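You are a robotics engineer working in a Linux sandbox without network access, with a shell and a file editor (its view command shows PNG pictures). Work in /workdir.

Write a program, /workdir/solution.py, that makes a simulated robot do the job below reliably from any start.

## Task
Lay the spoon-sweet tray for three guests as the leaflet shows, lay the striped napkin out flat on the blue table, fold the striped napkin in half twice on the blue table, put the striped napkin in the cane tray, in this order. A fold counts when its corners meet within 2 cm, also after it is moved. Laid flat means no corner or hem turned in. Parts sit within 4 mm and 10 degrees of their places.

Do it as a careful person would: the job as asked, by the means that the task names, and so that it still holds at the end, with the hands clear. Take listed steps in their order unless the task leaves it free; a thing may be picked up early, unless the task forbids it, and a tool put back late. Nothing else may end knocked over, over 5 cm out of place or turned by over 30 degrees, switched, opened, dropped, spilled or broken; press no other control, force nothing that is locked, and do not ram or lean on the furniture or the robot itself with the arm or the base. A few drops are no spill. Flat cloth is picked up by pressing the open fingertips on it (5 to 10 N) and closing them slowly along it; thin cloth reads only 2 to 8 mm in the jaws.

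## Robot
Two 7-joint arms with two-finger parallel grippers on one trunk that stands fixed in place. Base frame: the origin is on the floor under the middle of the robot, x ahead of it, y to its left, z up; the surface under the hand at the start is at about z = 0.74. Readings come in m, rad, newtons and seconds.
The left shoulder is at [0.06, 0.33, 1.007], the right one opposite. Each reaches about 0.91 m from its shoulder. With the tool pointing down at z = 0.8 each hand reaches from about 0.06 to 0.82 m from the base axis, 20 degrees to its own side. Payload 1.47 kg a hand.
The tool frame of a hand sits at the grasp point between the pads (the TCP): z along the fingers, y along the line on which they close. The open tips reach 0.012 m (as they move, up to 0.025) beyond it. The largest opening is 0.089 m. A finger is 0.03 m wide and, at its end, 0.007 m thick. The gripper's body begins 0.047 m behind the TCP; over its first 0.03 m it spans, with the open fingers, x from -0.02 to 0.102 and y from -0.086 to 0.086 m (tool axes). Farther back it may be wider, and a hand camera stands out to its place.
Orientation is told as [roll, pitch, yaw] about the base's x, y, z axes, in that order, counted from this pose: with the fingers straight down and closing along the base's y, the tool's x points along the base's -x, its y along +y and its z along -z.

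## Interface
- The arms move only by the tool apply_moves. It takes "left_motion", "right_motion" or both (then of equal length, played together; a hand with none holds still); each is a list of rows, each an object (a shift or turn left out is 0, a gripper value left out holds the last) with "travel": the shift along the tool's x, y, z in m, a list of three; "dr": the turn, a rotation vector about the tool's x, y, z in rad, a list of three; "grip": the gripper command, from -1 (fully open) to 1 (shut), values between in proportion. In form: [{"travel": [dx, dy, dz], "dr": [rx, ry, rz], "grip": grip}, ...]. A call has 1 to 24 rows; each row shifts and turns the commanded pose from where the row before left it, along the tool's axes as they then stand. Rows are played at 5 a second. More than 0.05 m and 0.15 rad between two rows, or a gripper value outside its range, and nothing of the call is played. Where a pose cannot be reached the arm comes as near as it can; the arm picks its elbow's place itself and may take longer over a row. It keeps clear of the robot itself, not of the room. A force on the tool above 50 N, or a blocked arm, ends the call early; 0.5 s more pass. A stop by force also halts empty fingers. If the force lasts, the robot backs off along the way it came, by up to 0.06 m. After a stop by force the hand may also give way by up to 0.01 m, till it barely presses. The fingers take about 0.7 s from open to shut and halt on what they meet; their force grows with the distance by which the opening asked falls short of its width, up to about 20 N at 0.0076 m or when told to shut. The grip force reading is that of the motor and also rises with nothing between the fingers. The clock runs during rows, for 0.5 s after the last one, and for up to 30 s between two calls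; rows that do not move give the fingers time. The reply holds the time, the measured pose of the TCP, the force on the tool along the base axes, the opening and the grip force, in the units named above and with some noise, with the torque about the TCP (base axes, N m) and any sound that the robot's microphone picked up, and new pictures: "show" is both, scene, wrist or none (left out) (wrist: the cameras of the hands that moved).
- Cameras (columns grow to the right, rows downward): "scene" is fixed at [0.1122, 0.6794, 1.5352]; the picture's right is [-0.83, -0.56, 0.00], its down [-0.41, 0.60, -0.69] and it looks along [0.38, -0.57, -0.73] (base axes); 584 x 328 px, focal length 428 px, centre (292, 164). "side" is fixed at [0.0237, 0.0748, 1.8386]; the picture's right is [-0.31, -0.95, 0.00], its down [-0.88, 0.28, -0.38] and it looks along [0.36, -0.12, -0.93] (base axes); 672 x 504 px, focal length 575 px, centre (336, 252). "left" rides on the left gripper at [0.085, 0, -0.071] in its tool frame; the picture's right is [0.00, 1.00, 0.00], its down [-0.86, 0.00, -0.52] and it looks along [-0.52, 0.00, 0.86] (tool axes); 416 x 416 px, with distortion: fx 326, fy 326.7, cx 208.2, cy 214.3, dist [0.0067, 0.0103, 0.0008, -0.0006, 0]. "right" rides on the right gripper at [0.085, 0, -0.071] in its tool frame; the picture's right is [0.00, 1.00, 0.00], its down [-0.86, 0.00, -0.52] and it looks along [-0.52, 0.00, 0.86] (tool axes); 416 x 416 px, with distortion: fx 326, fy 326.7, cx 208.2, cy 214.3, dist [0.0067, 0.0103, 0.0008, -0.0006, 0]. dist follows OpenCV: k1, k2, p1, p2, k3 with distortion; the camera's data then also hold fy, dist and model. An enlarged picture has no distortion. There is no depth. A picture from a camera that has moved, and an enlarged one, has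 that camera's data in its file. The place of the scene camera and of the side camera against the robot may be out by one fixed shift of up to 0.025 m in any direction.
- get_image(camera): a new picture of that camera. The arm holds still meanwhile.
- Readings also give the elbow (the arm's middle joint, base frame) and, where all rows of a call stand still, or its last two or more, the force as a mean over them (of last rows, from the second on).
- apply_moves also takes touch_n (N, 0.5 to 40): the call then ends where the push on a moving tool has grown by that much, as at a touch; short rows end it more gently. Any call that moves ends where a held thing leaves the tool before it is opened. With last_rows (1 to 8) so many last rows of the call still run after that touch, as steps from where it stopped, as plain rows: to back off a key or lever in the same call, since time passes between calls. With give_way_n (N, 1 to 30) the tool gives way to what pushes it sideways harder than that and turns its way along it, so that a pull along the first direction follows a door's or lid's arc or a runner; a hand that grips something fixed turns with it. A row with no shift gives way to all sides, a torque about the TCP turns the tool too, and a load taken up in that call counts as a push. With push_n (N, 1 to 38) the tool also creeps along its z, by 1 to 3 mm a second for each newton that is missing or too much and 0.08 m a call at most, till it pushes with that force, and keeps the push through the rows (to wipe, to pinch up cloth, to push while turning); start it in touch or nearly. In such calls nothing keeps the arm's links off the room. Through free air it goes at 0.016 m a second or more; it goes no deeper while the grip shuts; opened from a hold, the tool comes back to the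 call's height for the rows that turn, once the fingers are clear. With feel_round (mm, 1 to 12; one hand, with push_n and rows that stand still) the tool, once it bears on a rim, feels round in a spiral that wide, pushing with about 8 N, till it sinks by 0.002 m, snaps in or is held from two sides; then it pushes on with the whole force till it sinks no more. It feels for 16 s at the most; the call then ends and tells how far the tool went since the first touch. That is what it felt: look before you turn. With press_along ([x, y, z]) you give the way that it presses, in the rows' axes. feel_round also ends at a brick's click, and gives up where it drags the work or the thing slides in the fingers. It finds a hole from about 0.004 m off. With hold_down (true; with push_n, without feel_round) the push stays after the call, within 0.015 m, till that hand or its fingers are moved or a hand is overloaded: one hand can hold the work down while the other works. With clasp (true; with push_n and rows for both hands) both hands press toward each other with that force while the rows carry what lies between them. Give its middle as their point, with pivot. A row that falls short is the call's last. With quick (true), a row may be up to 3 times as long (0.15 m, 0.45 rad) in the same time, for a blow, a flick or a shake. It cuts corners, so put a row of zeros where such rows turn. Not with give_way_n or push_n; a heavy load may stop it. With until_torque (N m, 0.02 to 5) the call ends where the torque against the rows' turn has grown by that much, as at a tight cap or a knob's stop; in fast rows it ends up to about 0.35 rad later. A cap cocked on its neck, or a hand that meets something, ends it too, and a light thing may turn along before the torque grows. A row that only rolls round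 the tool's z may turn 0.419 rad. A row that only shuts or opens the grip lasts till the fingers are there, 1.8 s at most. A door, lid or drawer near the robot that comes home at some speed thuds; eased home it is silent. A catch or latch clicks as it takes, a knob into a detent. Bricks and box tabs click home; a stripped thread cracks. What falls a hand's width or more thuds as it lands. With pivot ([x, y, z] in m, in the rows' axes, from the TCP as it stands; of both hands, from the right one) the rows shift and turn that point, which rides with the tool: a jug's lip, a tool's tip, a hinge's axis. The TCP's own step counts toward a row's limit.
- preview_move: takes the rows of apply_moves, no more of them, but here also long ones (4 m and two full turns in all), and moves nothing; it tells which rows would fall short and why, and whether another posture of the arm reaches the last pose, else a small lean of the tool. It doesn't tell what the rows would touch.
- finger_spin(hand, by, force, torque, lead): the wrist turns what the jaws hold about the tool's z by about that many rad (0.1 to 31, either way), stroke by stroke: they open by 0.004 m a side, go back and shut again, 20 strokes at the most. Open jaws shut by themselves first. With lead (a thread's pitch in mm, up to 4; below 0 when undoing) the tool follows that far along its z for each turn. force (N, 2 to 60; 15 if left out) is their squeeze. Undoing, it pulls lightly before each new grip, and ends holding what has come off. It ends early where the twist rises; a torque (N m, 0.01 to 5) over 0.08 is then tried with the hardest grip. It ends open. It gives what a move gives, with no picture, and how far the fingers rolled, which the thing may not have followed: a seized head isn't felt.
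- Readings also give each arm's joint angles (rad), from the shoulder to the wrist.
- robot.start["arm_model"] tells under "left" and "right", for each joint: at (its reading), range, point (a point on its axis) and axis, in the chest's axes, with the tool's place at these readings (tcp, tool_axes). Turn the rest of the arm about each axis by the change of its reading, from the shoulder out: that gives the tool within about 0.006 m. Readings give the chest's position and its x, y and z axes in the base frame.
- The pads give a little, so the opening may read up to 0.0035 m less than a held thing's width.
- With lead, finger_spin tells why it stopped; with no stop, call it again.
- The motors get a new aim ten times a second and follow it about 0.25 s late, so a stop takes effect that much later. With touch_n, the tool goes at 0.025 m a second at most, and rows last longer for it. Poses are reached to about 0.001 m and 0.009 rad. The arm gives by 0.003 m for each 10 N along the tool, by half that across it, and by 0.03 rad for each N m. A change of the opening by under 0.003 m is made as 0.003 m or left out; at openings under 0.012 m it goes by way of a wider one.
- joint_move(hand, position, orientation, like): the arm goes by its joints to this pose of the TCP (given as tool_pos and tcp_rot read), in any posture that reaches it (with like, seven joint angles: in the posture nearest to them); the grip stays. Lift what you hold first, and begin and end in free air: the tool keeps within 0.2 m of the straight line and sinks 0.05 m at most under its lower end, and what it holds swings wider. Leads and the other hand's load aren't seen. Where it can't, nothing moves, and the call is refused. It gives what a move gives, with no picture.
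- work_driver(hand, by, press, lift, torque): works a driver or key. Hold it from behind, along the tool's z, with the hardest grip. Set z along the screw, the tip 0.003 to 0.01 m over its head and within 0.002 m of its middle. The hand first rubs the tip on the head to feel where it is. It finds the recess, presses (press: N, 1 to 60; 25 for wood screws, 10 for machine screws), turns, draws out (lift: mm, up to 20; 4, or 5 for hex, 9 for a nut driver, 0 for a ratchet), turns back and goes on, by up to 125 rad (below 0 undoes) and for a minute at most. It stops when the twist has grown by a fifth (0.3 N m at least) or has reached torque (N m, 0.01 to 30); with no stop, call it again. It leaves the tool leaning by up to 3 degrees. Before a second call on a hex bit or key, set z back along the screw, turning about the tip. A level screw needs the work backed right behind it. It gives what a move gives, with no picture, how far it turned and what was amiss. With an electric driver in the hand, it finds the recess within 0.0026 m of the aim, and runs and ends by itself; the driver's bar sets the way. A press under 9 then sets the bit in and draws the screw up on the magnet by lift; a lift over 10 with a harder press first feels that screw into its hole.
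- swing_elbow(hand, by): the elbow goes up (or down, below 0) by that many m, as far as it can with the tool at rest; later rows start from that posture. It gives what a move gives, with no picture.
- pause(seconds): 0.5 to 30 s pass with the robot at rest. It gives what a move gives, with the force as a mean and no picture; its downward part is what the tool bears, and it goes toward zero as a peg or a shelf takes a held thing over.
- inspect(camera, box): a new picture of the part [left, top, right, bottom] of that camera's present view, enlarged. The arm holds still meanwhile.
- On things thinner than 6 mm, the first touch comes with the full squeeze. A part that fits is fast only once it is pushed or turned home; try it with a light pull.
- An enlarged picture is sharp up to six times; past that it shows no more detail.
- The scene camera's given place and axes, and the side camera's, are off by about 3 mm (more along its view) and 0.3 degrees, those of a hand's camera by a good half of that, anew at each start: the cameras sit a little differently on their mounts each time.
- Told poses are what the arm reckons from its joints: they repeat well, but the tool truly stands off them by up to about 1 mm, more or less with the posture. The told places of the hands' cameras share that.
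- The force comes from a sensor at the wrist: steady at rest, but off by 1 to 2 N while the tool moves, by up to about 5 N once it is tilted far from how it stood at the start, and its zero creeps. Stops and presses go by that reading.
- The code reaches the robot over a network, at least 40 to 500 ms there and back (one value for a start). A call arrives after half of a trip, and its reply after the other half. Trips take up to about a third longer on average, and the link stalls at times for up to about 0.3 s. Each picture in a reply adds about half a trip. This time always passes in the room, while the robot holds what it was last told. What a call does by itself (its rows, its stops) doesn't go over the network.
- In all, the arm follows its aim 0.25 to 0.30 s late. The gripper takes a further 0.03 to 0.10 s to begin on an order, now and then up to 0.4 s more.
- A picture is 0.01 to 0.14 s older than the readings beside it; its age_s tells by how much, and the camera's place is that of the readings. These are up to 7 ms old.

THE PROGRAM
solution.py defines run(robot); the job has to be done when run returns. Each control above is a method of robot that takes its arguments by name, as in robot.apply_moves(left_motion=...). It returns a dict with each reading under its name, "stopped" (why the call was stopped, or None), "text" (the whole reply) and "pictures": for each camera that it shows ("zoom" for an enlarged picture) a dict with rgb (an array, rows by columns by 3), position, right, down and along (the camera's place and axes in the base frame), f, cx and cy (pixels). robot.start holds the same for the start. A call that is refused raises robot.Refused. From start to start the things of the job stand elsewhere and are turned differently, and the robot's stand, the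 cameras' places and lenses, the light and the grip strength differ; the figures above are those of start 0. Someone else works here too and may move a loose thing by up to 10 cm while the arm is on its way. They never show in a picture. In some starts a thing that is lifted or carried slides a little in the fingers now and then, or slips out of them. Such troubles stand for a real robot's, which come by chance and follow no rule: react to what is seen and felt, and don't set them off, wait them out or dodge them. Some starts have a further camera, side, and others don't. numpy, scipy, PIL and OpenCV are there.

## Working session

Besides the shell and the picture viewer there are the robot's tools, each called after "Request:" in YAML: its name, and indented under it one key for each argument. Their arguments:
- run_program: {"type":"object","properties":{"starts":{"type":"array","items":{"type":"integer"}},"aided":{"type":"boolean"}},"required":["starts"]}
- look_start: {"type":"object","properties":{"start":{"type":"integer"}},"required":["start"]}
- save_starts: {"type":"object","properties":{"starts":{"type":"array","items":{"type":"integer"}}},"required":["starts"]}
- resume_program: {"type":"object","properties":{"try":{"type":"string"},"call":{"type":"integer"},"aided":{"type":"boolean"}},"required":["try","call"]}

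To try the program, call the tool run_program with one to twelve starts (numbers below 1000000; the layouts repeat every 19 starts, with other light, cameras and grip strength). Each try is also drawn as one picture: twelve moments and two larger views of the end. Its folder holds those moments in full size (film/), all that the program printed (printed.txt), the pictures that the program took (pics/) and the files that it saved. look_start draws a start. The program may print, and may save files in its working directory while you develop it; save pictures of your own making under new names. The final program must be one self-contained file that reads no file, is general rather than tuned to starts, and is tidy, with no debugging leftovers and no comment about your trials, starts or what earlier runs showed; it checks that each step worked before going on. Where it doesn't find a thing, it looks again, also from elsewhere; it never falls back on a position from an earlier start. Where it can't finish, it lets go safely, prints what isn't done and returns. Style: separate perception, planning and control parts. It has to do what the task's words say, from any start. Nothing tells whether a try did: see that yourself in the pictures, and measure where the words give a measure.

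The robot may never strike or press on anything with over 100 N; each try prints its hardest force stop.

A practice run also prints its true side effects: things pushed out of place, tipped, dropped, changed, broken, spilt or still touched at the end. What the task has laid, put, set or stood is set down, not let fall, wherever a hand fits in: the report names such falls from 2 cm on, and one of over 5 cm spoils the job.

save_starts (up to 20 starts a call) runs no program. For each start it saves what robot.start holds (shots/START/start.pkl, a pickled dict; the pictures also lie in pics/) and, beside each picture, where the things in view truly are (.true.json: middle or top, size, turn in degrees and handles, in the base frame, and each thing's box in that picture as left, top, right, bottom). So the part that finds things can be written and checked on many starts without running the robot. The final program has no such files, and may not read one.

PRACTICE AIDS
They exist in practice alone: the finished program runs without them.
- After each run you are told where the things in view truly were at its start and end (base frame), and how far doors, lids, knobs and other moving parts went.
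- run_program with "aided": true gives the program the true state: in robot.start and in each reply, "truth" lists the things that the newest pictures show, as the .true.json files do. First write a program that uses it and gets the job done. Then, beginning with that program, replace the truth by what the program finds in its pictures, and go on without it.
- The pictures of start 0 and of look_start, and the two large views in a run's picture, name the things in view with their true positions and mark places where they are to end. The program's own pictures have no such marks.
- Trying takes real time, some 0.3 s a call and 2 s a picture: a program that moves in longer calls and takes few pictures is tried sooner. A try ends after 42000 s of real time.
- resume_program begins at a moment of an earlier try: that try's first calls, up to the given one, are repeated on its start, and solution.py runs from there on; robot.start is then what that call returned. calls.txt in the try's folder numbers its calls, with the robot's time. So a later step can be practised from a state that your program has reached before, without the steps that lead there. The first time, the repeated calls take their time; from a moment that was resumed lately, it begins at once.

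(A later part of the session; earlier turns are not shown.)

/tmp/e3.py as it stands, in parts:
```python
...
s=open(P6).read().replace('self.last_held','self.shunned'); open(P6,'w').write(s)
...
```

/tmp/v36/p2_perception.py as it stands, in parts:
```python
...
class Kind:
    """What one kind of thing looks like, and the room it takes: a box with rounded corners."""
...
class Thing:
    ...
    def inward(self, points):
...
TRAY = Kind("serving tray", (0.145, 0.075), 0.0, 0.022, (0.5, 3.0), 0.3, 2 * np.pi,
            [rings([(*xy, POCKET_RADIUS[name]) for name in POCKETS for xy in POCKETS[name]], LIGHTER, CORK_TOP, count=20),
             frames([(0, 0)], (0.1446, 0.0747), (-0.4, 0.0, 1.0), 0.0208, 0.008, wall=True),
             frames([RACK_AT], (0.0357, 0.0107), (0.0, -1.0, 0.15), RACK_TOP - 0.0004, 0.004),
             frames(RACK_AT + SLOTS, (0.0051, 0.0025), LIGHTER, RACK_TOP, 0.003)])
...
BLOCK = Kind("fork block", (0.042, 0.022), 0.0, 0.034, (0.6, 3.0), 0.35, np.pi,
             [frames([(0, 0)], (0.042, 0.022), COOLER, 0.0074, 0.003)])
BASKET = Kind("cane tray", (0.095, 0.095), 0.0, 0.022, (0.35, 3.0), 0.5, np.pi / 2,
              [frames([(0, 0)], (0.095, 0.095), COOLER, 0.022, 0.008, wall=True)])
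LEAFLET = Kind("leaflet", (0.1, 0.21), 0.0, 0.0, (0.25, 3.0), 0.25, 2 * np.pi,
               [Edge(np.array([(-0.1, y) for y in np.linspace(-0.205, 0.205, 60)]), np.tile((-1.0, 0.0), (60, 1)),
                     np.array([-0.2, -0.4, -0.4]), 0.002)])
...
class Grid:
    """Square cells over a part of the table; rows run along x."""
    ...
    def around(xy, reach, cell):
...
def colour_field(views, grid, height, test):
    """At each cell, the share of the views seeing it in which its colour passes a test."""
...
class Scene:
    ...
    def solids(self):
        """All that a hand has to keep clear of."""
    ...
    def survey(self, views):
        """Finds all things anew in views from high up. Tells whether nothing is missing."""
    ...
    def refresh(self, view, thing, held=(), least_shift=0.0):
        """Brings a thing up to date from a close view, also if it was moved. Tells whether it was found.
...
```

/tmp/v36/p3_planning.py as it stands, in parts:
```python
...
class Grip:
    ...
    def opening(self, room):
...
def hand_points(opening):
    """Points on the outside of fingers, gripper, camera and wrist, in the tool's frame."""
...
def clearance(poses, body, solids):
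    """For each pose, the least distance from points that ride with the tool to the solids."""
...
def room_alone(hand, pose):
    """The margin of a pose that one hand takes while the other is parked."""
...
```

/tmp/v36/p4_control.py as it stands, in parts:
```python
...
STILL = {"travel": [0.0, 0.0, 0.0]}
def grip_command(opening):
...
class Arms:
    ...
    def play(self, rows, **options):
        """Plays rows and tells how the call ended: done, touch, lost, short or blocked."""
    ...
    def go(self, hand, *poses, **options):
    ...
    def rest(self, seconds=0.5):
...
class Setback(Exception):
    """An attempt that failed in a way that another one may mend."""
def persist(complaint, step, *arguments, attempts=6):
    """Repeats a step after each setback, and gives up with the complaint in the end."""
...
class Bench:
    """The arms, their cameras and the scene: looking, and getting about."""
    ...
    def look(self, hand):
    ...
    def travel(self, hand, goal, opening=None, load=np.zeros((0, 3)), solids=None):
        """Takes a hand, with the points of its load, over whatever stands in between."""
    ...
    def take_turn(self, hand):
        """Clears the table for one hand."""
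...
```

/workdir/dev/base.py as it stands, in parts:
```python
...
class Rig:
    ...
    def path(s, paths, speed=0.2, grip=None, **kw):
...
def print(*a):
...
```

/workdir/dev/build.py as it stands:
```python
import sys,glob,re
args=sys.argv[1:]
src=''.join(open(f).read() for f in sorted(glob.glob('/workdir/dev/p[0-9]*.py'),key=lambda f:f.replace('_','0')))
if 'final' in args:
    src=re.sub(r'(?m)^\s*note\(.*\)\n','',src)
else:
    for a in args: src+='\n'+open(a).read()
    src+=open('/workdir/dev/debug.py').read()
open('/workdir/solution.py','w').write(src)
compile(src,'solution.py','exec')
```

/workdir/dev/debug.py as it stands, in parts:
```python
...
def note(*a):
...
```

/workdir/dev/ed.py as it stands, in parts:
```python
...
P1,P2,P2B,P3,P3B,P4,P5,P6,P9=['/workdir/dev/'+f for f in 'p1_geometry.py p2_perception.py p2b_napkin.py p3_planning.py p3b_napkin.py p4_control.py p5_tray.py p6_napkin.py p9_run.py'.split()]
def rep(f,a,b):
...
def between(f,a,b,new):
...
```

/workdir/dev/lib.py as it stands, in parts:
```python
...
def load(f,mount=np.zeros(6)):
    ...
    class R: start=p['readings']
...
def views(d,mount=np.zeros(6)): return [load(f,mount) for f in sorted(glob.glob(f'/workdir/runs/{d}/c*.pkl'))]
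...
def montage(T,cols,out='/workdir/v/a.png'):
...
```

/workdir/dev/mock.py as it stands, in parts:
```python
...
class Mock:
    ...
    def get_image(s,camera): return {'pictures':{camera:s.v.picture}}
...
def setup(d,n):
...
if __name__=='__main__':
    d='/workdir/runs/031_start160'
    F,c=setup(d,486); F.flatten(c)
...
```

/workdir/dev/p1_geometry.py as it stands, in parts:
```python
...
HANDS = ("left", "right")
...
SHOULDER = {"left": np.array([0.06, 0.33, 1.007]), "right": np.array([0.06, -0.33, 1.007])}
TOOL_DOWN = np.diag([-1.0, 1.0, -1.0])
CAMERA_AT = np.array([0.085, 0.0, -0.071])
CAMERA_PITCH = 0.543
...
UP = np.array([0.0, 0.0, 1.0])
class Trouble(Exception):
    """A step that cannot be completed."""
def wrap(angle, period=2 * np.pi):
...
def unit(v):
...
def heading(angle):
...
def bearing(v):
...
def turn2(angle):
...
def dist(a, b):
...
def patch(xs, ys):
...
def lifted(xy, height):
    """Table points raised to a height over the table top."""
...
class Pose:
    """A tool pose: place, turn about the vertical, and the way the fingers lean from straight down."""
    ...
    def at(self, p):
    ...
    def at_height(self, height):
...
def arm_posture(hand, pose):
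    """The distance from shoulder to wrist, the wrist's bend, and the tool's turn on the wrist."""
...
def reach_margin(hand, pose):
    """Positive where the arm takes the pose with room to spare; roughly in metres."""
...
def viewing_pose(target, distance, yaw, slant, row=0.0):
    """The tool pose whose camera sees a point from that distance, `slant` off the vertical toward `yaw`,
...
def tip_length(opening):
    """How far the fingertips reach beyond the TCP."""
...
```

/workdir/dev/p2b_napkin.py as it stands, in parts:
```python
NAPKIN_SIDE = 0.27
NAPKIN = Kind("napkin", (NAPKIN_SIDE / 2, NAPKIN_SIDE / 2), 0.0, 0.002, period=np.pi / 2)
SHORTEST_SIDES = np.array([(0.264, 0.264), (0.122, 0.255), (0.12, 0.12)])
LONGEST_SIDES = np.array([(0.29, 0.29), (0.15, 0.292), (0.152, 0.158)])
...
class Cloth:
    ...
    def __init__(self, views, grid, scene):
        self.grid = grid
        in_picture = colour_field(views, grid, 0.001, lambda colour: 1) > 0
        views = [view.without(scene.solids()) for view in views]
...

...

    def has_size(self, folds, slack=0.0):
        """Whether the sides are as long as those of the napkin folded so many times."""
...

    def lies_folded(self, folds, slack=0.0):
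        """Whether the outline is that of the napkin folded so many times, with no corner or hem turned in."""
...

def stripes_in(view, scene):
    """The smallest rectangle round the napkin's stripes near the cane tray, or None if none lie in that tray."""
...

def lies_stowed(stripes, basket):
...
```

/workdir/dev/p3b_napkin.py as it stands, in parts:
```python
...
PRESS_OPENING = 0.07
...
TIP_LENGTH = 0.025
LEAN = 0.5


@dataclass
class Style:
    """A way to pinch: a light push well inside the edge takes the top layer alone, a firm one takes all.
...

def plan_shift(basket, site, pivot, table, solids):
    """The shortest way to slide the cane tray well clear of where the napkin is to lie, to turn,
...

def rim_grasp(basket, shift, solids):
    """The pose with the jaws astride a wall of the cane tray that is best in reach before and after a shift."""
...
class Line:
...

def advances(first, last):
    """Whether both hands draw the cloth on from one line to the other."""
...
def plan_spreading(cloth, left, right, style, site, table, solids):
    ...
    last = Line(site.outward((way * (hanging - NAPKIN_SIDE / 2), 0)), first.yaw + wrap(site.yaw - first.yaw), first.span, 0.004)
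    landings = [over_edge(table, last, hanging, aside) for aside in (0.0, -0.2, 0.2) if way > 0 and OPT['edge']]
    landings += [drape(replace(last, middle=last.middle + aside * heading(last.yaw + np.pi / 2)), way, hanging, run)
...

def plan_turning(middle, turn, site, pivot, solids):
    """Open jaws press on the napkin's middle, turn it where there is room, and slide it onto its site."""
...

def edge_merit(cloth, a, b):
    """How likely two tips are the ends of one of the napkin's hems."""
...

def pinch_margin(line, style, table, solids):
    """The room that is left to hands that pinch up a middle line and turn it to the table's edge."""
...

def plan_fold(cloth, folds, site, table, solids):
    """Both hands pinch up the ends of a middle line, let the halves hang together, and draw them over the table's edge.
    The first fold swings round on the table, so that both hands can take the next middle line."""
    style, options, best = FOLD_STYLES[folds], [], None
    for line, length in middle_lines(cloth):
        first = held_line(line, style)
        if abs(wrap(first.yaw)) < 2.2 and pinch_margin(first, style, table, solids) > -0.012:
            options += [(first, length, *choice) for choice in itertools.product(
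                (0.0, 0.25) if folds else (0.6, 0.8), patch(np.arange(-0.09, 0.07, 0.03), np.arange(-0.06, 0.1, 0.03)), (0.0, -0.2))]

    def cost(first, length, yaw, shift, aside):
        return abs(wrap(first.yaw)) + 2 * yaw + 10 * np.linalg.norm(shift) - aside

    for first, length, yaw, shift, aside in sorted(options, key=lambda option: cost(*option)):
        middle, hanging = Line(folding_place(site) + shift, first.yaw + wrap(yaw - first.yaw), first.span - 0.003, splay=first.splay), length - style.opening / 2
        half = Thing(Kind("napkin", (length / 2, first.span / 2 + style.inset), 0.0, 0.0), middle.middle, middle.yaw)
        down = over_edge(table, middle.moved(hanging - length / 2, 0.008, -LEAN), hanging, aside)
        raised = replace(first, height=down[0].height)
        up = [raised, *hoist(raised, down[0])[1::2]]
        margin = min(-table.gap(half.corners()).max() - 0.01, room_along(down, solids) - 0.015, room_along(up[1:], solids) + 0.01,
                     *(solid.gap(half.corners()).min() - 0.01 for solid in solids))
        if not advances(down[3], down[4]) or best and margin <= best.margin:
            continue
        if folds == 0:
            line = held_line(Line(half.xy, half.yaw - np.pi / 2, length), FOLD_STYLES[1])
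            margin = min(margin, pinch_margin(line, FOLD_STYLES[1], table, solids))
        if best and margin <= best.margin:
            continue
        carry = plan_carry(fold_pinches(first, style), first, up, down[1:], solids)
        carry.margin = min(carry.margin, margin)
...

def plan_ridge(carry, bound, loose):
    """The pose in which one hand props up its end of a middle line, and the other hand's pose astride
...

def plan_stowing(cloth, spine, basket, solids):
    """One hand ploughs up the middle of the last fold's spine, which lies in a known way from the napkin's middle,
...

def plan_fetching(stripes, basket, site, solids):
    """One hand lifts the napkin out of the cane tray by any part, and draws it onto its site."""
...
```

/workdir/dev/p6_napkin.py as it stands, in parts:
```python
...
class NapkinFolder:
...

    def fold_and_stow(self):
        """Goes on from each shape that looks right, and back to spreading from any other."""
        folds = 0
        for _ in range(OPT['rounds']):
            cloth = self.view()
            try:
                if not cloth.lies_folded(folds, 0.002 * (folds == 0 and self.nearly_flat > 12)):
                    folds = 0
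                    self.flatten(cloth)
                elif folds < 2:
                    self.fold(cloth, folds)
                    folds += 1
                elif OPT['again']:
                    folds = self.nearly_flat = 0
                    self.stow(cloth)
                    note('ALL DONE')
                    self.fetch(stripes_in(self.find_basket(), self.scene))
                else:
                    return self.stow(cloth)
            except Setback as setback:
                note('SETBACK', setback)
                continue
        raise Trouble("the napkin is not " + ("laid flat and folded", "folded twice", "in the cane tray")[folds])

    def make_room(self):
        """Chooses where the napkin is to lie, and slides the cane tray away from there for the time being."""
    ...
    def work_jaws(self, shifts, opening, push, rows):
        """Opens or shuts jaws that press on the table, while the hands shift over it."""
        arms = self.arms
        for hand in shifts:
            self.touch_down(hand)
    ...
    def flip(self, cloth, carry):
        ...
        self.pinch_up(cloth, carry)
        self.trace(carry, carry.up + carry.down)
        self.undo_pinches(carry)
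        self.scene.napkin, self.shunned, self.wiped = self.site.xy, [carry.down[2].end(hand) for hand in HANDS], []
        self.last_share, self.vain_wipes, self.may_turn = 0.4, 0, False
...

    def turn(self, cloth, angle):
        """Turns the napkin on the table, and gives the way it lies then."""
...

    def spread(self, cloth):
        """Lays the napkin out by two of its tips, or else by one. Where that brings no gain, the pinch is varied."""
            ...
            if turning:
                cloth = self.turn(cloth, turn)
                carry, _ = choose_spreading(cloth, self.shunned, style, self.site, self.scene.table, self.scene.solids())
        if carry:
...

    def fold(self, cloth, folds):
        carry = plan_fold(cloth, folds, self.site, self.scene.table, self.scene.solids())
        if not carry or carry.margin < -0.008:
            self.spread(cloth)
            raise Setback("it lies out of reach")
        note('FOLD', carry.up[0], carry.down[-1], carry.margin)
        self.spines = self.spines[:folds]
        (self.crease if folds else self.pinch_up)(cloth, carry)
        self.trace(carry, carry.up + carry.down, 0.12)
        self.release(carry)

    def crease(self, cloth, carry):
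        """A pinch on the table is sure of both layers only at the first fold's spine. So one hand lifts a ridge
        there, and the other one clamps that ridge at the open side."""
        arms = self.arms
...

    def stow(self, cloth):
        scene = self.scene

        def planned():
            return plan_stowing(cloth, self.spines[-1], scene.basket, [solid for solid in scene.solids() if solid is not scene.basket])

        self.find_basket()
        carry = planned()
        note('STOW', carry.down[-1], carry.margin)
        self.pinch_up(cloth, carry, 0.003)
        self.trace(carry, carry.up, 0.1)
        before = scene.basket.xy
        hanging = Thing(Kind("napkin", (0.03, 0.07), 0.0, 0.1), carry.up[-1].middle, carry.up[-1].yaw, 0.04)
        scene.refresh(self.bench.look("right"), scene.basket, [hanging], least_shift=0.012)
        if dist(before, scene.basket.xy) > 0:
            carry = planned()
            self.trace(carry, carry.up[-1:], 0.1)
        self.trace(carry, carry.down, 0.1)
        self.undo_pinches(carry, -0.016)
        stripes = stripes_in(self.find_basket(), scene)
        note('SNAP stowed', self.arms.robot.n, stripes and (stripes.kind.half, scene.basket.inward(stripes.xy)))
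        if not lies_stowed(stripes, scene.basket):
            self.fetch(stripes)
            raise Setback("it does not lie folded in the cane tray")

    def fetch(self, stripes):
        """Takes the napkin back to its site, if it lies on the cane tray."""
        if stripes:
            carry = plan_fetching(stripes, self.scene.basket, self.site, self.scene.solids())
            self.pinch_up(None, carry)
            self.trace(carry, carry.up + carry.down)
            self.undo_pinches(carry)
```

```bash
cd /workdir/dev; cat > e2.py <<'E'
from ed import *
rep(P1,'''TOOL_DOWN =''','''STAND_FRONT, STAND_END = 0.162, -0.465
TOOL_DOWN =''')
rep(P3B,'''LEAN = 0.5
''','''LEAN = 0.5
SCOOP_YAW, SCOOP_LEAN, SCOOP_OPENING, OVERHANG = 0.45, 0.9, 0.085, 0.044
HALF_DIAGONAL = NAPKIN_SIDE / 4 * np.sqrt(2)
''')
between(P3B,'def plan_shift(','def rim_grasp(','''def near_edge(table, y):
    """The point of the table's near edge at a y."""
    track = patch(np.arange(0, 0.7, 0.001), y)
    return track[np.argmax(table.gap(track) < 0)]


def has_drop(table):
    """Whether cloth can hang down between the table and the robot's stand."""
    return near_edge(table, -0.2)[0] > STAND_FRONT + 0.055


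def scooping_place(table):
    """The point of the table's edge, beside the robot's stand, where a finger can get under the folded napkin."""
    return near_edge(table, STAND_END - 0.08)


def way_out(table):
    """The places, one after the other, by which the folded napkin's middle gets past the right shoulder
    until its open corner juts out over the table's edge."""
    edge = scooping_place(table)
    x = max(edge[0] + 0.075, 0.32)
    return [np.array([x + 0.01, -0.27]), np.array([x, -0.42]), edge + (HALF_DIAGONAL + 0.004 - OVERHANG) * heading(SCOOP_YAW)]


def plan_shift(basket, site, pivot, table, solids):
    """The shortest way to slide the cane tray well clear of where the napkin is to lie, to turn, and to go out by."""
    shifts = [length * heading(angle) for length in np.arange(0, 0.45, 0.01) for angle in np.arange(-2.4, 0.8, 0.1)]
    stops = way_out(table)
    lane = np.vstack(np.linspace(stops[:-1], stops[1:], 6))

    def room(shift):
        halfway, end = (Thing(BASKET, basket.xy + part * shift, basket.yaw) for part in (0.5, 1.0))
        edge = np.vstack([halfway.corners(), end.corners()])
        return min(site.gap(end.corners()).min() - 0.07, end.gap(pivot) - NAPKIN_SIDE / np.sqrt(2) - 0.02,
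                   end.gap(lane).min() - HALF_DIAGONAL - 0.02, 2 * (0.03 - table.gap(edge).max()),
                   0.66 - dist(end.xy, SHOULDER["right"][:2]), *(solid.gap(edge).min() - 0.01 for solid in solids), 0.0)

    return max(shifts, key=room)


''')
between(P3B,'def advances(','@dataclass\nclass Pinch','')
rep(P3B,"if way > 0 and OPT['edge']]","if way > 0 and has_drop(table)]")
between(P3B,'def plan_turning(','def edge_merit(','''def plan_sliding(stops, table, solids):
    """Open jaws press on the napkin's middle and take it through stops, each a place and the turn up to there."""
    strokes = []
    for hand, yaw in itertools.product(HANDS[::-1], np.arange(8) * np.pi / 4):
        poses = [Pose(lifted(xy, tip_length(PRESS_OPENING)), yaw + turned) for xy, turned in stops]
        twists = np.array([arm_posture(hand, pose)[2] for pose in poses])
        fingertips = poses[-1].xy + np.vstack([side * (FINGERTIP + (0, PRESS_OPENING / 2)) for side in (-1, 1)]) @ turn2(poses[-1].yaw).T
        strokes.append(Stroke(hand, poses, min(*(room_alone(hand, pose) for pose in poses), 2 - np.abs(np.diff(twists)).max(),
                                               clearance(poses, hand_points(PRESS_OPENING), solids).min(),
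                                               0.005 - table.gap(fingertips).max())))
    return max(strokes, key=lambda stroke: min(stroke.margin, 0.02))


def turning_at(xy, turn):
    """Stops that turn the napkin on the spot."""
    return [(xy, turn * part) for part in np.linspace(0, 1, 8)]


''')
between(P3B,'def pinch_margin(','def plan_ridge(','''def plan_fold(cloth, folds, site, table, solids):
    """Both hands pinch up the ends of the middle line that faces the robot best, let the halves hang together,
    and draw them onto the table: over its edge where there is room for that."""
    style, best = FOLD_STYLES[folds], None
    line, length = min(middle_lines(cloth), key=lambda option: abs(wrap(option[0].yaw - 0.2)))
    first, hanging = held_line(line, style), length - style.opening / 2
    options = itertools.product((True, False) if has_drop(table) else (False,), (0.0, 0.25, 0.5),
                                patch(np.arange(-0.09, 0.07, 0.03), np.arange(-0.06, 0.1, 0.03)))
    for by_edge, yaw, shift in sorted(options, key=lambda option: (not option[0], 2 * option[1] + 10 * np.linalg.norm(option[2]))):
        middle = Line(folding_place(site) + shift, first.yaw + wrap(yaw - first.yaw), first.span - 0.003, splay=first.splay)
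        half = Thing(Kind("napkin", (length / 2, first.span / 2 + style.inset), 0.0, 0.0), middle.middle, middle.yaw)
        last = middle.moved(hanging - length / 2, 0.008, -LEAN)
        down = over_edge(table, last, hanging) if by_edge else drape(last, 1, hanging, 0.02)
        raised = replace(first, height=hanging + 0.024)
        up = [raised, *hoist(raised, replace(down[0], height=raised.height))[1::2]]
        margin = min(-table.gap(half.corners()).max() - 0.01, room_along(down, solids) - 0.015, room_along(up[1:], solids) + 0.01,
                     *(solid.gap(half.corners()).min() - 0.01 for solid in solids))
        if best and margin <= best.margin:
            continue
        carry = plan_carry(fold_pinches(first, style), first, up, down[1:], solids)
        carry.margin = min(carry.margin, margin)
        if best is None or carry.margin > best.margin:
            best = carry
        if best.margin > 0.003:
            break
    return best


''')
between(P3B,'def plan_stowing(','def plan_fetching(','''def scoop_pose(point, yaw, lean, opening=0.0):
    """The pose with the jaws one over the other, the lower fingertip at a point, and the fingers leaning the way of `yaw`."""
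    pose = Pose([0, 0, 0], yaw + np.pi / 2, lean * heading(yaw))
    return pose.at(point - pose.R @ (0.0, opening / 2, tip_length(opening)))


def plan_scoop(edge):
    """The way of the lower fingertip: down outside of a corner that juts out over a point of the table's edge,
    in under it, and up with it."""
    return [lifted(edge - out * heading(SCOOP_YAW), height) for out, height in
            ((0.066, 0.07), (0.066, -0.045), (0.015, -0.045), (0.018, -0.012), (0.012, 0.006))]


def plan_hoisting(grip, length):
    """Poses that lift a length of cloth by its corner without drawing it over the table's edge."""
    ahead = np.append(heading(SCOOP_YAW), 0.0)
    return [scoop_pose(grip + length * ((1 - np.cos(angle)) * ahead + (np.sin(angle) + 0.1 * angle ** 2) * UP),
                       SCOOP_YAW, SCOOP_LEAN * (1 - angle / 2)) for angle in np.linspace(0.3, 1.5, 5)]


def plan_stowing(length, basket, solids):
    """The napkin, hanging by its open corner, is laid on a corner of the cane tray's rim and drawn in along the diagonal."""
    strokes = []
    for yaw in basket.yaw + (np.arange(4) + 0.5) * np.pi / 2:
        ahead = np.append(heading(yaw), 0.0)
        rim, middle = lifted(basket.xy, basket.kind.height) + 0.126 * ahead, lifted(basket.xy, 0.0)
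        poses = [scoop_pose(rim + 0.012 * ahead + (length + up) * UP, yaw, 0.2) for up in (0.025, -0.012)]
        poses += [scoop_pose(rim + (length - 0.012) * (np.cos(angle) * UP - np.sin(angle) * ahead), yaw, 0.2 + 0.4 * angle)
                  for angle in (0.4, 0.8, 1.2)]
        poses += [scoop_pose(middle - (length - HALF_DIAGONAL - short) * ahead + height * UP, yaw, 0.75)
                  for short, height in ((0.018, 0.04), (0.004, 0.02))]
        twists = np.array([arm_posture("right", pose)[2] for pose in poses])
        strokes.append(Stroke("right", poses, min(*(room_alone("right", pose) for pose in poses), 2 - np.abs(np.diff(twists)).max(),
                                                  clearance(poses, hand_points(0.0), solids).min())))
    return max(strokes, key=lambda stroke: min(stroke.margin, 0.03) - 0.003 * abs(wrap(stroke.poses[0].yaw - np.pi / 2 - SCOOP_YAW)))


''')
rep(P2B,'def stripes_in(','''def edge_error(view, table, near):
    """How much farther out than it is thought to be a view shows the table's edge round a point of it."""
    grid = Grid.around(near, 0.16, 0.001)
    top = ndimage.binary_opening(colour_field([view], grid, 0.0, is_table) > 0.5, iterations=2)
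    gap = table.gap(grid.xy)
    outermost = np.where(top & (gap < 0.015), gap, -1.0).max(0)
    found = outermost[(outermost > -0.012) & (table.gap(grid.xy[-1]) < -0.02)]
    return float(np.median(found)) if len(found) > 30 else 0.0


def stripes_in(''')
rep(P2B,'        self.grid = grid\n','        self.grid, self.view = grid, views[0]\n')
rep(P2B,'''    def has_size(''','''    def diagonal(self, about):
        """The way of the diagonal that runs nearest to a given way."""
        return about + wrap(self.box().yaw + np.pi / 4 - about, np.pi / 2)

    def has_size(''')

between(P6,'    def fold_and_stow(','    def make_room(','''    def fold_and_stow(self):
        """Goes on from each shape that looks right, and back to spreading from any other."""
        for _ in range(OPT['rounds']):
            cloth, folds = self.view(), len(self.spines)
            try:
                if not cloth.lies_folded(folds, 0.002 * (folds == 0 and self.nearly_flat > 12)):
                    self.spines = []
                    self.flatten(cloth)
                elif folds == 1 and abs(wrap(self.spines[0] - np.pi / 2)) > 0.4:
                    self.turn(cloth, wrap(np.pi / 2 - self.spines[0]), folding_place(self.site))
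                elif folds < 2:
                    self.fold(cloth, folds)
                elif OPT['again']:
                    self.nearly_flat = 0
                    self.stow(cloth)
                    note('ALL DONE')
                    self.fetch(stripes_in(self.find_basket(), self.scene))
                else:
                    return self.stow(cloth)
            except Setback as setback:
                note('SETBACK', setback)
                continue
        raise Trouble("the napkin is not " + ("laid flat and folded", "folded twice", "in the cane tray")[len(self.spines)])

''')
between(P6,'    def turn(','    def spread(','''    def slide(self, cloth, stops):
        """Presses on the napkin and takes it through stops, each a place and the turn up to there."""
        arms, (goal, turn) = self.arms, stops[-1]
        stroke = plan_sliding([(cloth.centre, 0.0), *stops], self.scene.table, self.scene.solids())
        note('TURN', stroke.hand, turn, stroke.margin)
        if stroke.margin < -0.005:
            return
        self.bench.take_turn(stroke.hand)
        self.come_over(cloth, {stroke.hand: stroke.poses[0]}, PRESS_OPENING)
        self.touch_down(stroke.hand)
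        arms.play({stroke.hand: [STILL] * 3}, push_n=4)
        height = arms.pose(stroke.hand).height
        arms.go(stroke.hand, *(pose.at_height(height) for pose in stroke.poses[1:]), speed=0.08, push_n=4)
        self.rise([stroke.hand])
        self.shunned = [goal + turn2(turn) @ (spot - cloth.centre) for spot in self.shunned]
        self.scene.napkin, self.spines = goal, [spine + turn for spine in self.spines]

    def turn(self, cloth, angle, goal):
        self.slide(cloth, [*turning_at(self.pivot, angle), (goal, angle)])

''')
rep(P6,'''                cloth = self.turn(cloth, turn)
''','''                self.turn(cloth, turn, self.site.xy)
                cloth = self.view()
''')
between(P6,'    def fold(','    def crease(','''    def fold(self, cloth, folds):
        carry = plan_fold(cloth, folds, self.site, self.scene.table, self.scene.solids())
        if carry.margin < -0.008:
            if folds:
                self.turn(cloth, wrap(np.pi / 2 - self.spines[0]), folding_place(self.site))
            else:
                self.turn(cloth, wrap(self.site.yaw - cloth.box().yaw, np.pi / 2), self.site.xy)
            raise Setback("it lay out of reach")
        note('FOLD', carry.up[0], carry.down[-1], carry.margin)
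        (self.crease if folds else self.pinch_up)(cloth, carry)
        self.trace(carry, carry.up + carry.down, 0.12)
        self.release(carry)

''')
between(P6,'    def stow(','    def fetch(','''    def stow(self, cloth):
        self.scoop(self.push_out(cloth))
        self.lay_in_basket()
        stripes = stripes_in(self.find_basket(), self.scene)
        note('SNAP stowed', self.arms.robot.n, stripes and (stripes.kind.half, self.scene.basket.inward(stripes.xy)))
        if not lies_stowed(stripes, self.scene.basket):
            self.fetch(stripes)
            raise Setback("it does not lie folded in the cane tray")

    def push_out(self, cloth):
        """Slides the folded napkin until its open corner juts out, and gives the point of the table's edge under that."""
        table, stops = self.scene.table, way_out(self.scene.table)
        ahead, edge = heading(SCOOP_YAW), scooping_place(table)
        for _ in range(4):
            diagonal = cloth.diagonal(self.spines[0] + wrap(self.spines[1] - self.spines[0]) / 2)
            box, turn = cloth.box(), wrap(SCOOP_YAW - diagonal)
            corner = box.xy - np.hypot(*box.kind.half) * heading(diagonal)
            if dist(box.xy, stops[-1]) > 0.2:
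                self.slide(cloth, [(xy, turn) for xy in stops if xy[1] < box.xy[1] or xy is stops[-1]])
            else:
                seen = edge - (edge_error(cloth.view, table, edge), 0.0)
                overhang = (seen[0] - corner[0]) / ahead[0]
                note('OVERHANG', overhang, seen, corner, turn)
                if abs(overhang - OVERHANG) < 0.006 and abs(turn) < 0.2 and dist(corner + overhang * ahead, edge) < 0.025:
                    return corner + overhang * ahead
                self.slide(cloth, [(seen + (np.hypot(*box.kind.half) - OVERHANG) * ahead + cloth.centre - box.xy, turn)])
            cloth = self.view()
            if not SHORTEST_SIDES[2, 0] / 2 < min(cloth.box().kind.half) <= max(cloth.box().kind.half) < LONGEST_SIDES[2, 1] / 2:
                break
        self.slide(cloth, [(xy, 0.0) for xy in stops[1::-1]] + [(folding_place(self.site), 0.0)])
        raise Setback("it does not lie ready at the table's edge")

    def scoop(self, edge):
        """Takes the four layers by their faces at the open corner, so that the corners stay together."""
        arms, way = self.arms, plan_scoop(edge)
        poses = [scoop_pose(point, SCOOP_YAW, SCOOP_LEAN, SCOOP_OPENING) for point in way]
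        self.bench.travel("right", poses[0], SCOOP_OPENING)
        arms.go("right", *poses[1:3], speed=0.08)
        arms.go("right", *poses[3:], speed=0.03)
        self.work_upper_finger(0.0, 9)
        note('SCOOP %.1f' % (1000 * arms.opening("right")))
        if arms.opening("right") < 0.0015:
            self.let_go_of_corner()
            raise Setback("the jaws missed its corner")
        arms.go("right", *plan_hoisting(way[-1], HANGING_DIAGONAL), speed=0.1)

    def work_upper_finger(self, opening, rows):
        """Opens or shuts the right hand's leaning jaws with the lower fingertip staying where it is."""
        arms, pose = self.arms, self.arms.pose("right")
        openings = np.linspace(arms.opening("right"), opening, rows + 1)
        tips = np.array([(0.0, width / 2, tip_length(width)) for width in openings])
        arms.play({"right": [{"travel": (before - after).tolist(), "grip": grip_command(width)}
                             for before, after, width in zip(tips, tips[1:], openings[1:])] + [STILL] * 2})

    def let_go_of_corner(self):
        self.work_upper_finger(0.018, 3)
        pose = self.arms.pose("right")
        self.arms.go("right", *(pose.moved(-back * unit(pose.lean), up) for back, up in ((0.022, 0.012), (0.05, 0.03), (0.06, 0.08))), speed=0.06)

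    def lay_in_basket(self):
        arms, scene = self.arms, self.scene
        arms.go("right", overview_pose("right", scene.basket.xy, 0.4), speed=0.12)
        pose = arms.pose("right")
        hanging = Thing(Kind("napkin", (0.1, 0.025), 0.0, HANGING_DIAGONAL + 0.03), pose.xy, pose.yaw, pose.height - HANGING_DIAGONAL - 0.03)
        scene.refresh(self.bench.look("right"), scene.basket, [hanging], least_shift=0.004)
        stroke = plan_stowing(HANGING_DIAGONAL, scene.basket, [solid for solid in scene.solids() if solid is not scene.basket])
        note('STOW', stroke.poses[-1], stroke.margin)
        arms.go("right", stroke.poses[0].at_height(max(stroke.poses[0].height, pose.height)), *stroke.poses, speed=0.1)
        self.let_go_of_corner()

''')
rep(P6,"self.work_upper_finger(0.0, 9)","self.work_upper_finger(0.0, 9)")
rep(P6,'''        arms, pose = self.arms, self.arms.pose("right")
        openings''','''        arms = self.arms
        openings''')
rep(P3B,'HALF_DIAGONAL = NAPKIN_SIDE / 4 * np.sqrt(2)\n','HALF_DIAGONAL = NAPKIN_SIDE / 4 * np.sqrt(2)\nHANGING_DIAGONAL = 0.166\n')
rep(P6,'''            self.trace(carry, carry.up + carry.down)
            self.undo_pinches(carry)
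''' if False else '''        """Takes the napkin back to its site, if it lies on the cane tray."""
''','''        """Takes the napkin back to its site, if it lies on the cane tray."""
        self.spines = []
''')
E
python3 e2.py; cat > t51.py <<'E'
from t6 import *
import time
T=[]
for n in sorted(L):
    S=scene(n); S.table.kind.half=S.table.kind.half+0.009; others=[s for s in S.solids() if s is not S.basket]; site=plan_site(S.table,others); pv=plan_pivot(site,others); b0=S.basket.xy.copy(); sh=plan_shift(S.basket,site,pv,S.table,others)
    g=rim_grasp(S.basket,sh,others); S.basket.xy=S.basket.xy+sh; gb=rim_grasp(S.basket,-sh,others)
    t0=time.time(); c1=plan_fold(Sq(site,0.135),0,site,S.table,S.solids()); t1=time.time()
    l=c1.down[-1]; fp=folding_place(site); tr=plan_sliding([(l.moved(-0.049,0).middle,0),*turning_at(pv,np.pi/2-l.yaw),(fp,np.pi/2-l.yaw)],S.table,S.solids())
    half=Thing(NAPKIN,fp,np.pi/2); hm=min(s.gap(Thing(Kind('n',(0.069,0.137),0,0),fp,np.pi/2).corners()).min() for s in S.solids())
    c2=plan_fold(Sq(half,np.array([0.069,0.137])),1,site,S.table,S.solids()); l2=c2.down[-1]
    tn=SCOOP_YAW-np.pi/4-l2.yaw; so=plan_sliding([(l2.moved(-0.047,0).middle,0)]+[(xy,tn) for xy in way_out(S.table)],S.table,S.solids())
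    e=scooping_place(S.table); way=plan_scoop(e); sc=min(reach_margin('right',p) for p in [scoop_pose(q,SCOOP_YAW,SCOOP_LEAN,0.085) for q in way]+plan_hoisting(way[-1],0.166))
    st=plan_stowing(0.166,S.basket,others); ov=reach_margin('right',overview_pose('right',way_out(S.table)[-1],0.46)); ob=overview_pose('right',S.basket.xy,0.4)
    lane=min(S.basket.gap(np.vstack(np.linspace(way_out(S.table)[:-1],way_out(S.table)[1:],6))))
    print(n,'e%.2f'%e[0],"sh",np.round(sh,2),'rim %.0f'%(1000*min(reach_margin('right',p) for p in (g,g.moved(sh),gb,gb.moved(-sh)))),'lane %.0f'%(1000*lane),'| F1 %s y%.2f m%.0f'%('E' if len(c1.down)==6 else 'T',l.yaw,1000*c1.margin),'turn %s%.0f room%.0f'%(tr.hand[0],1000*tr.margin,1000*hm),'| F2 %s y%.2f m%.0f'%('E' if len(c2.down)==6 else 'T',l2.yaw,1000*c2.margin),'| out %s%.0f view %.0f scoop %.0f look %.0f h%.2f stow %.0f y%.1f'%(so.hand[0],1000*so.margin,1000*ov,1000*sc,1000*reach_margin('right',ob),ob.height,1000*st.margin,wrap(st.poses[0].yaw-np.pi/2)))
    im=np.full((300,420,3),255,np.uint8); px=lambda p:np.array([140-p[...,1]*300,290-p[...,0]*300]).T.round().astype(np.int32)
    def poly(th,c): cv2.polylines(im,[cv2.convexHull(px(th.corners()))],True,c,1)
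    poly(S.table,(0,0,255)); poly(site,(255,0,0)); poly(Thing(BASKET,b0,S.basket.yaw),(220,200,150)); poly(S.basket,(150,100,0)); poly(S.tray,(0,0,0)); poly(S.block,(0,120,0)); poly(S.leaflet,(120,120,120))
    for xy in way_out(S.table): poly(Thing(Kind('n',(0.07,0.07),0,0),xy,SCOOP_YAW+np.pi/4),(255,150,150))
    cv2.putText(im,str(n),(4,14),0,0.5,(0,0,0),1); T.append(cv2.resize(im,None,fx=0.7,fy=0.7,interpolation=cv2.INTER_AREA))
montage(T,5)
E
OMP_NUM_THREADS=1 python3 t51.py
```

```text
0 e0.23 sh [ 0.07 -0.11] rim 42 lane 122 | F1 E y0.00 m25 turn l24 room118 | F2 E y0.00 m15 | out r13 view 107 scoop 66 look 65 h0.30 stow 48 y1.4
1 e0.33 sh [ 0.02 -0.09] rim 52 lane 124 | F1 E y0.00 m10 turn r21 room126 | F2 E y0.00 m10 | out r19 view 92 scoop 61 look 67 h0.30 stow 46 y0.7
2 e0.28 sh [ 0.08 -0.09] rim 43 lane 116 | F1 E y-0.00 m12 turn r25 room128 | F2 E y0.00 m9 | out r15 view 99 scoop 71 look 66 h0.30 stow 83 y1.1
3 e0.28 sh [ 0.07 -0.05] rim 51 lane 118 | F1 E y-0.00 m10 turn r28 room94 | F2 E y0.00 m10 | out r15 view 99 scoop 71 look 65 h0.30 stow 7 y1.8
4 e0.33 sh [ 0.07 -0.05] rim 37 lane 117 | F1 E y0.00 m10 turn r21 room112 | F2 E y0.00 m10 | out r19 view 92 scoop 61 look 69 h0.30 stow 19 y1.4
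5 e0.18 sh [ 0.17 -0.17] rim 26 lane 118 | F1 T y0.00 m25 turn l24 room120 | F2 T y0.00 m15 | out r13 view 116 scoop 63 look 65 h0.30 stow 84 y1.2
6 e0.33 sh [ 0.04 -0.02] rim 45 lane 117 | F1 E y0.00 m6 turn r24 room103 | F2 E y-0.00 m4 | out r19 view 92 scoop 61 look 68 h0.30 stow 51 y1.2
7 e0.33 sh [ 0.11 -0.06] rim 38 lane 119 | F1 E y0.00 m15 turn r21 room110 | F2 E y0.00 m7 | out r19 view 92 scoop 61 look 67 h0.30 stow 28 y0.4
8 e0.33 sh [ 0.17 -0.11] rim 41 lane 125 | F1 E y0.00 m10 turn r28 room101 | F2 E y0.00 m10 | out r19 view 92 scoop 61 look 66 h0.30 stow 40 y0.6
9 e0.18 sh [ 0.05 -0.12] rim 42 lane 137 | F1 T y0.00 m18 turn r19 room129 | F2 T y0.00 m9 | out r13 view 116 scoop 63 look 65 h0.30 stow 50 y1.4
10 e0.18 sh [ 0.16 -0.2 ] rim 25 lane 117 | F1 T y0.00 m25 turn l24 room110 | F2 T y0.00 m15 | out r13 view 116 scoop 63 look 65 h0.30 stow 73 y0.7
11 e0.18 sh [ 0.09 -0.12] rim 33 lane 116 | F1 T y0.00 m14 turn r18 room67 | F2 T y0.00 m13 | out r13 view 116 scoop 63 look 65 h0.30 stow 84 y1.0
12 e0.28 sh [ 0.18 -0.15] rim 35 lane 124 | F1 E y0.00 m17 turn r20 room125 | F2 E y0.00 m16 | out r15 view 99 scoop 71 look 65 h0.30 stow 69 y1.0
13 e0.18 sh [ 0.1  -0.15] rim 38 lane 180 | F1 T y0.00 m17 turn r14 room37 | F2 T y0.00 m6 | out r13 view 116 scoop 63 look 65 h0.30 stow 39 y0.2
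14 e0.18 sh [ 0.21 -0.18] rim 25 lane 119 | F1 T y0.00 m10 turn r28 room122 | F2 T y0.00 m10 | out r13 view 116 scoop 63 look 65 h0.30 stow 46 y0.7
15 e0.33 sh [ 0.03 -0.19] rim 42 lane 118 | F1 E y0.25 m11 turn r28 room82 | F2 E y0.00 m13 | out r19 view 92 scoop 61 look 70 h0.30 stow 35 y0.9
16 e0.28 sh [ 0.09 -0.09] rim 44 lane 116 | F1 E y0.00 m17 turn r20 room93 | F2 E y0.00 m16 | out r15 view 99 scoop 71 look 66 h0.30 stow 88 y1.3
17 e0.18 sh [ 0.1  -0.16] rim 35 lane 130 | F1 T y0.00 m5 turn r21 room98 | F2 T y0.00 m18 | out r13 view 116 scoop 63 look 65 h0.30 stow 59 y0.5
18 e0.28 sh [-0.   -0.08] rim 41 lane 126 | F1 E y0.00 m18 turn r19 room68 | F2 E y0.00 m8 | out r15 view 99 scoop 71 look 67 h0.30 stow 28 y1.3
```

View /workdir/v/a.png

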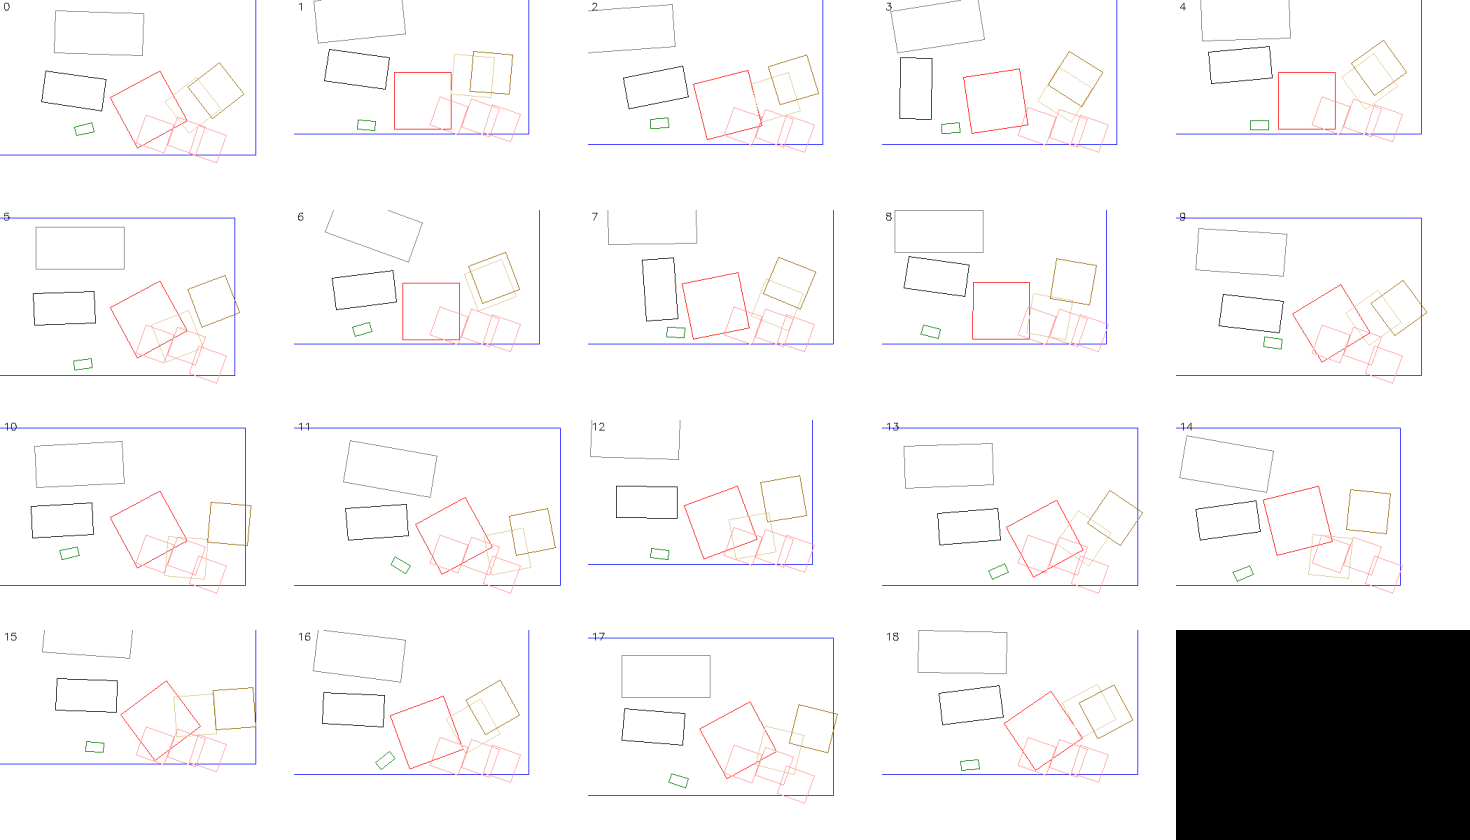

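```bash
cd /workdir/dev; cat > e2.py <<'E'
from ed import *
rep(P6,'''        arms.go("right", overview_pose("right", scene.basket.xy, 0.4), speed=0.12)
''','''        yaw = bearing(scene.basket.xy - SHOULDER["right"][:2]) + 1.3
        arms.go("right", viewing_pose(lifted(scene.basket.xy, 0), 0.38, yaw, CAMERA_PITCH), speed=0.12)
''')
E
python3 e2.py; cat > xl.py <<'E'
def restore(robot, name):
    import os, pickle
    B = Bench(robot); B.arms.rest(); f = '/workdir/dev/state_%s.pk' % name
    if os.path.exists(f):
        st = pickle.load(open(f, 'rb')); B.scene.napkin = st.pop('napkin')
        for k, v in st.items():
            kind = {'table': None, 'tray': TRAY, 'block': BLOCK, 'basket': BASKET, 'leaflet': LEAFLET}[k]
            setattr(B.scene, k, Thing(kind or Kind('table', v[2], 0, 0), v[0], v[1]))
    else:
        B.survey(); pickle.dump(dict({k: (t.xy, t.yaw, t.kind.half) for k in ('table', 'tray', 'block', 'basket', 'leaflet') for t in [getattr(B.scene, k)]}, napkin=B.scene.napkin), open(f, 'wb'))
    return B
def corners(robot): return np.array([t for t in robot.truth if t['name'] == 'striped napkin'][0]['own_corners'])
def _truth(self, tag):
    r = self.arms.robot; A = self.arms
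    tips = np.array([A.pose(h).p + TIP_LENGTH * A.pose(h).R[:, 2] for h in HANDS])
    r.get_image(camera='right')
    t = [t for t in r.truth or [] if t['name'] == 'striped napkin']
    note('STAGE', tag, r.n, str(dict(tips=np.round(tips, 4).tolist(), C=t[0]['own_corners'] if t else None, w=[A.opening(h) for h in HANDS])))
def show(F, tag):
    r = F.arms.robot; r.get_image(camera='right'); p = F.arms.pose('right')
    t = [t for t in r.truth or [] if t['name'] == 'striped napkin']
    if not t: return note('SNAP', tag, r.n, 'unseen')
    C = np.array(t[0]['own_corners']); w = F.arms.opening('right'); D = (C - p.p) @ p.R - (0, w / 2, tip_length(w))
    note('SNAP', tag, r.n, '|'.join('%4.0f %4.0f %4.0f' % tuple(-1000 * d[::-1]) for d in D), 'E%.0f' % (1000 * max(dist(u, v) for u in C for v in C)), 'w%.1f' % (1000 * w))
_trace, _fold0, _wuf = NapkinFolder.trace, NapkinFolder.fold, NapkinFolder.work_upper_finger
def _fold(self, cloth, folds):
    self.folding = True
    try: _fold0(self, cloth, folds)
    finally: self.folding = False
def _tr(self, carry, lines, speed=0.15):
    if getattr(self, 'folding', 0):
        note('LANDING', 'edge' if len(carry.down) == 6 else 'table')
        _trace(self, carry, carry.up, speed); _truth(self, 'H'); _trace(self, carry, carry.down, speed)
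    else: _trace(self, carry, lines, speed)
def _w(self, opening, rows):
    _wuf(self, opening, rows)
    if not opening: show(self, 'shut')
NapkinFolder.fold, NapkinFolder.trace, NapkinFolder.work_upper_finger = _fold, _tr, _w
E
cat > xr.py <<'E'
def run(robot):
    robot.tag = 'cloth'
    B = restore(robot, '221'); F = NapkinFolder(B); S = B.scene; A = B.arms
    F.make_room(); note('TRAY DONE')
    cloth = F.view(); F.spines = [bearing(cloth.centre - corners(robot)[:, :2].mean(0))]
    F.fetch = lambda s: None; OPT['rounds'] = 2
    F.fold_and_stow()
    persist("the cane tray is not back in its place", F.slide_basket, F.basket_home)
E
python3 build.py xl.py xr.py; cat > mk2.py <<'E'
from mock import *
import types
F,c=setup('/workdir/runs/031_start160',431); S=F.scene; F.spines=[np.pi/2,0.0]; F.arms.robot.held=0.0035
F.scene.refresh=lambda *a,**k: True
try: print(F.push_out(c))
except Setback as e: print(e)
F.scoop(scooping_place(S.table)); F.lay_in_basket()
print([(round(m,3)) for h,p,m in F.arms.robot.calls][-12:])
F,c=setup('/workdir/runs/031_start160',401); F.fold(c,0); print(F.spines); F.turn(c,1.5,F.site.xy); print(F.spines)
v=load('/workdir/runs/061_start221/c045.pkl'); t=scene(12).table
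for d in (0,0.004,0.01,0.015):
    t.kind.half=np.array([0.69,0.365+d]); e=near_edge(t,-0.12); print(e, e[0]-edge_error(v,t,e))
E
python3 mk2.py 2>&1 | tail -22 | cut -c1-200
```

```text
TURN right -0.580376609632737 0.018835995151344966
TURN right 0.0 0.01883599515134479
it does not lie ready at the table's edge
SCOOP 3.5
STOW <lib.Pose object at 0x7f014b799390> 0.03700521816912149
[np.float64(0.03), np.float64(0.05), np.float64(0.091), np.float64(0.071), np.float64(0.074), np.float64(0.076), np.float64(0.073), np.float64(0.105), np.float64(0.037), np.float64(0.044), np.float64(
FOLD Line(middle=array([ 0.4817, -0.095 ]), yaw=-0.013437370084099287, span=0.2596967601768364, height=0.1416223942579885, tilt=0.0, splay=0.0) Line(middle=array([ 0.5136, -0.17  ]), yaw=-2.2204460492
PINCH l2.0 r2.0 0.0038526682478873904 Style(opening=0.037, push=7, cover=1.0, inset=0.008, turn=0.0)
[-2.220446049250313e-16]
TURN right 1.5 0.033321800729836586
[1.4999999999999998]
Traceback (most recent call last):
  File "/workdir/dev/mk2.py", line 10, in <module>
    v=load('/workdir/runs/061_start221/c045.pkl'); t=scene(12).table
                                                     ^^^^^
NameError: name 'scene' is not defined. Did you mean: 'Scene'?
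```

```bash
cd /workdir/dev; python3 - <<'E'
import sys; sys.path.insert(0,'/workdir/dev')
from t6 import *
v=load('/workdir/runs/061_start221/c045.pkl'); t=copy.deepcopy(scene(12).table)
for d in (0,0.004,0.01,0.015):
    t.kind.half=np.array([0.69,0.365+d]); e=near_edge(t,-0.12); print(e, e[0]-edge_error(v,t,e))
E
```

```text
[ 0.291 -0.12 ] 0.2819999999999999
[ 0.287 -0.12 ] 0.28200000000000003
[ 0.281 -0.12 ] 0.28200000000000003
[ 0.276 -0.12 ] 0.28200000000000003
```

Request:
resume_program:
  try: "036_start221"
  call: 163
  aided: true

```text
start 221: the program ran to its end; ended at 582 s after 83 calls; force stops 0; side effects: none; picture: runs/062_start221/film.png
truly, at the start (base frame, m): serving tray middle [0.576, 0.188, 0.761], turned -91.0 degrees; guest glass middle [0.485, 0.5, 0.778], turned 63.0 degrees; sweet dish middle [0.655, 0.618, 0.756], turned 164.0 degrees; sweet fork middle [0.331, 0.151, 0.8], turned -97.0 degrees; guest glass middle [0.347, 0.513, 0.778], turned -124.0 degrees; sweet dish middle [0.445, 0.378, 0.756], turned -93.0 degrees; sweet fork middle [0.328, 0.127, 0.8], turned -97.0 degrees; guest glass middle [0.449, 0.246, 0.778], turned 61.0 degrees; sweet dish middle [0.355, 0.366, 0.756], turned 163.0 degrees; sweet fork middle [0.33, 0.103, 0.8], turned -97.0 degrees; fig sweet jar middle [0.441, 0.144, 0.774], turned -108.0 degrees; striped napkin middle [0.508, -0.041, 0.756], its own corners [[0.399, 0.0, 0.741], [0.44, -0.036, 0.741], [0.592, -0.049, 0.741], [0.527, 0.047, 0.769]], 33% lying open; blue table top [0.655, 0.1, 0.74], turned 90.0 degrees; cane tray top [0.416, -0.315, 0.745], turned 100.0 degrees; fork block middle [0.331, 0.127, 0.757], turned -97.0 degrees; cane tray middle [0.416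, -0.315, 0.751], turned -80.0 degrees
truly, at the end (base frame, m): serving tray middle [0.576, 0.188, 0.761], turned -91.0 degrees; guest glass middle [0.485, 0.5, 0.778], turned 63.0 degrees; sweet dish middle [0.655, 0.618, 0.756], turned 164.0 degrees; sweet fork middle [0.331, 0.151, 0.8], turned -97.0 degrees; guest glass middle [0.347, 0.513, 0.778], turned -124.0 degrees; sweet dish middle [0.445, 0.378, 0.756], turned -93.0 degrees; sweet fork middle [0.328, 0.127, 0.8], turned -97.0 degrees; guest glass middle [0.449, 0.246, 0.778], turned 61.0 degrees; sweet dish middle [0.355, 0.366, 0.756], turned 163.0 degrees; sweet fork middle [0.33, 0.103, 0.8], turned -97.0 degrees; fig sweet jar middle [0.441, 0.144, 0.774], turned -108.0 degrees; striped napkin middle [0.423, -0.5, 0.748], its own corners [[0.372, -0.575, 0.75], [0.376, -0.576, 0.746], [0.366, -0.572, 0.746], [0.362, -0.569, 0.746]], 27% lying open; blue table top [0.655, 0.1, 0.74], turned 90.0 degrees; cane tray top [0.429, -0.494, 0.745], turned 100.0 degrees; cane tray middle [0.429, -0.494, 0.751], turned -80.0 degrees
```

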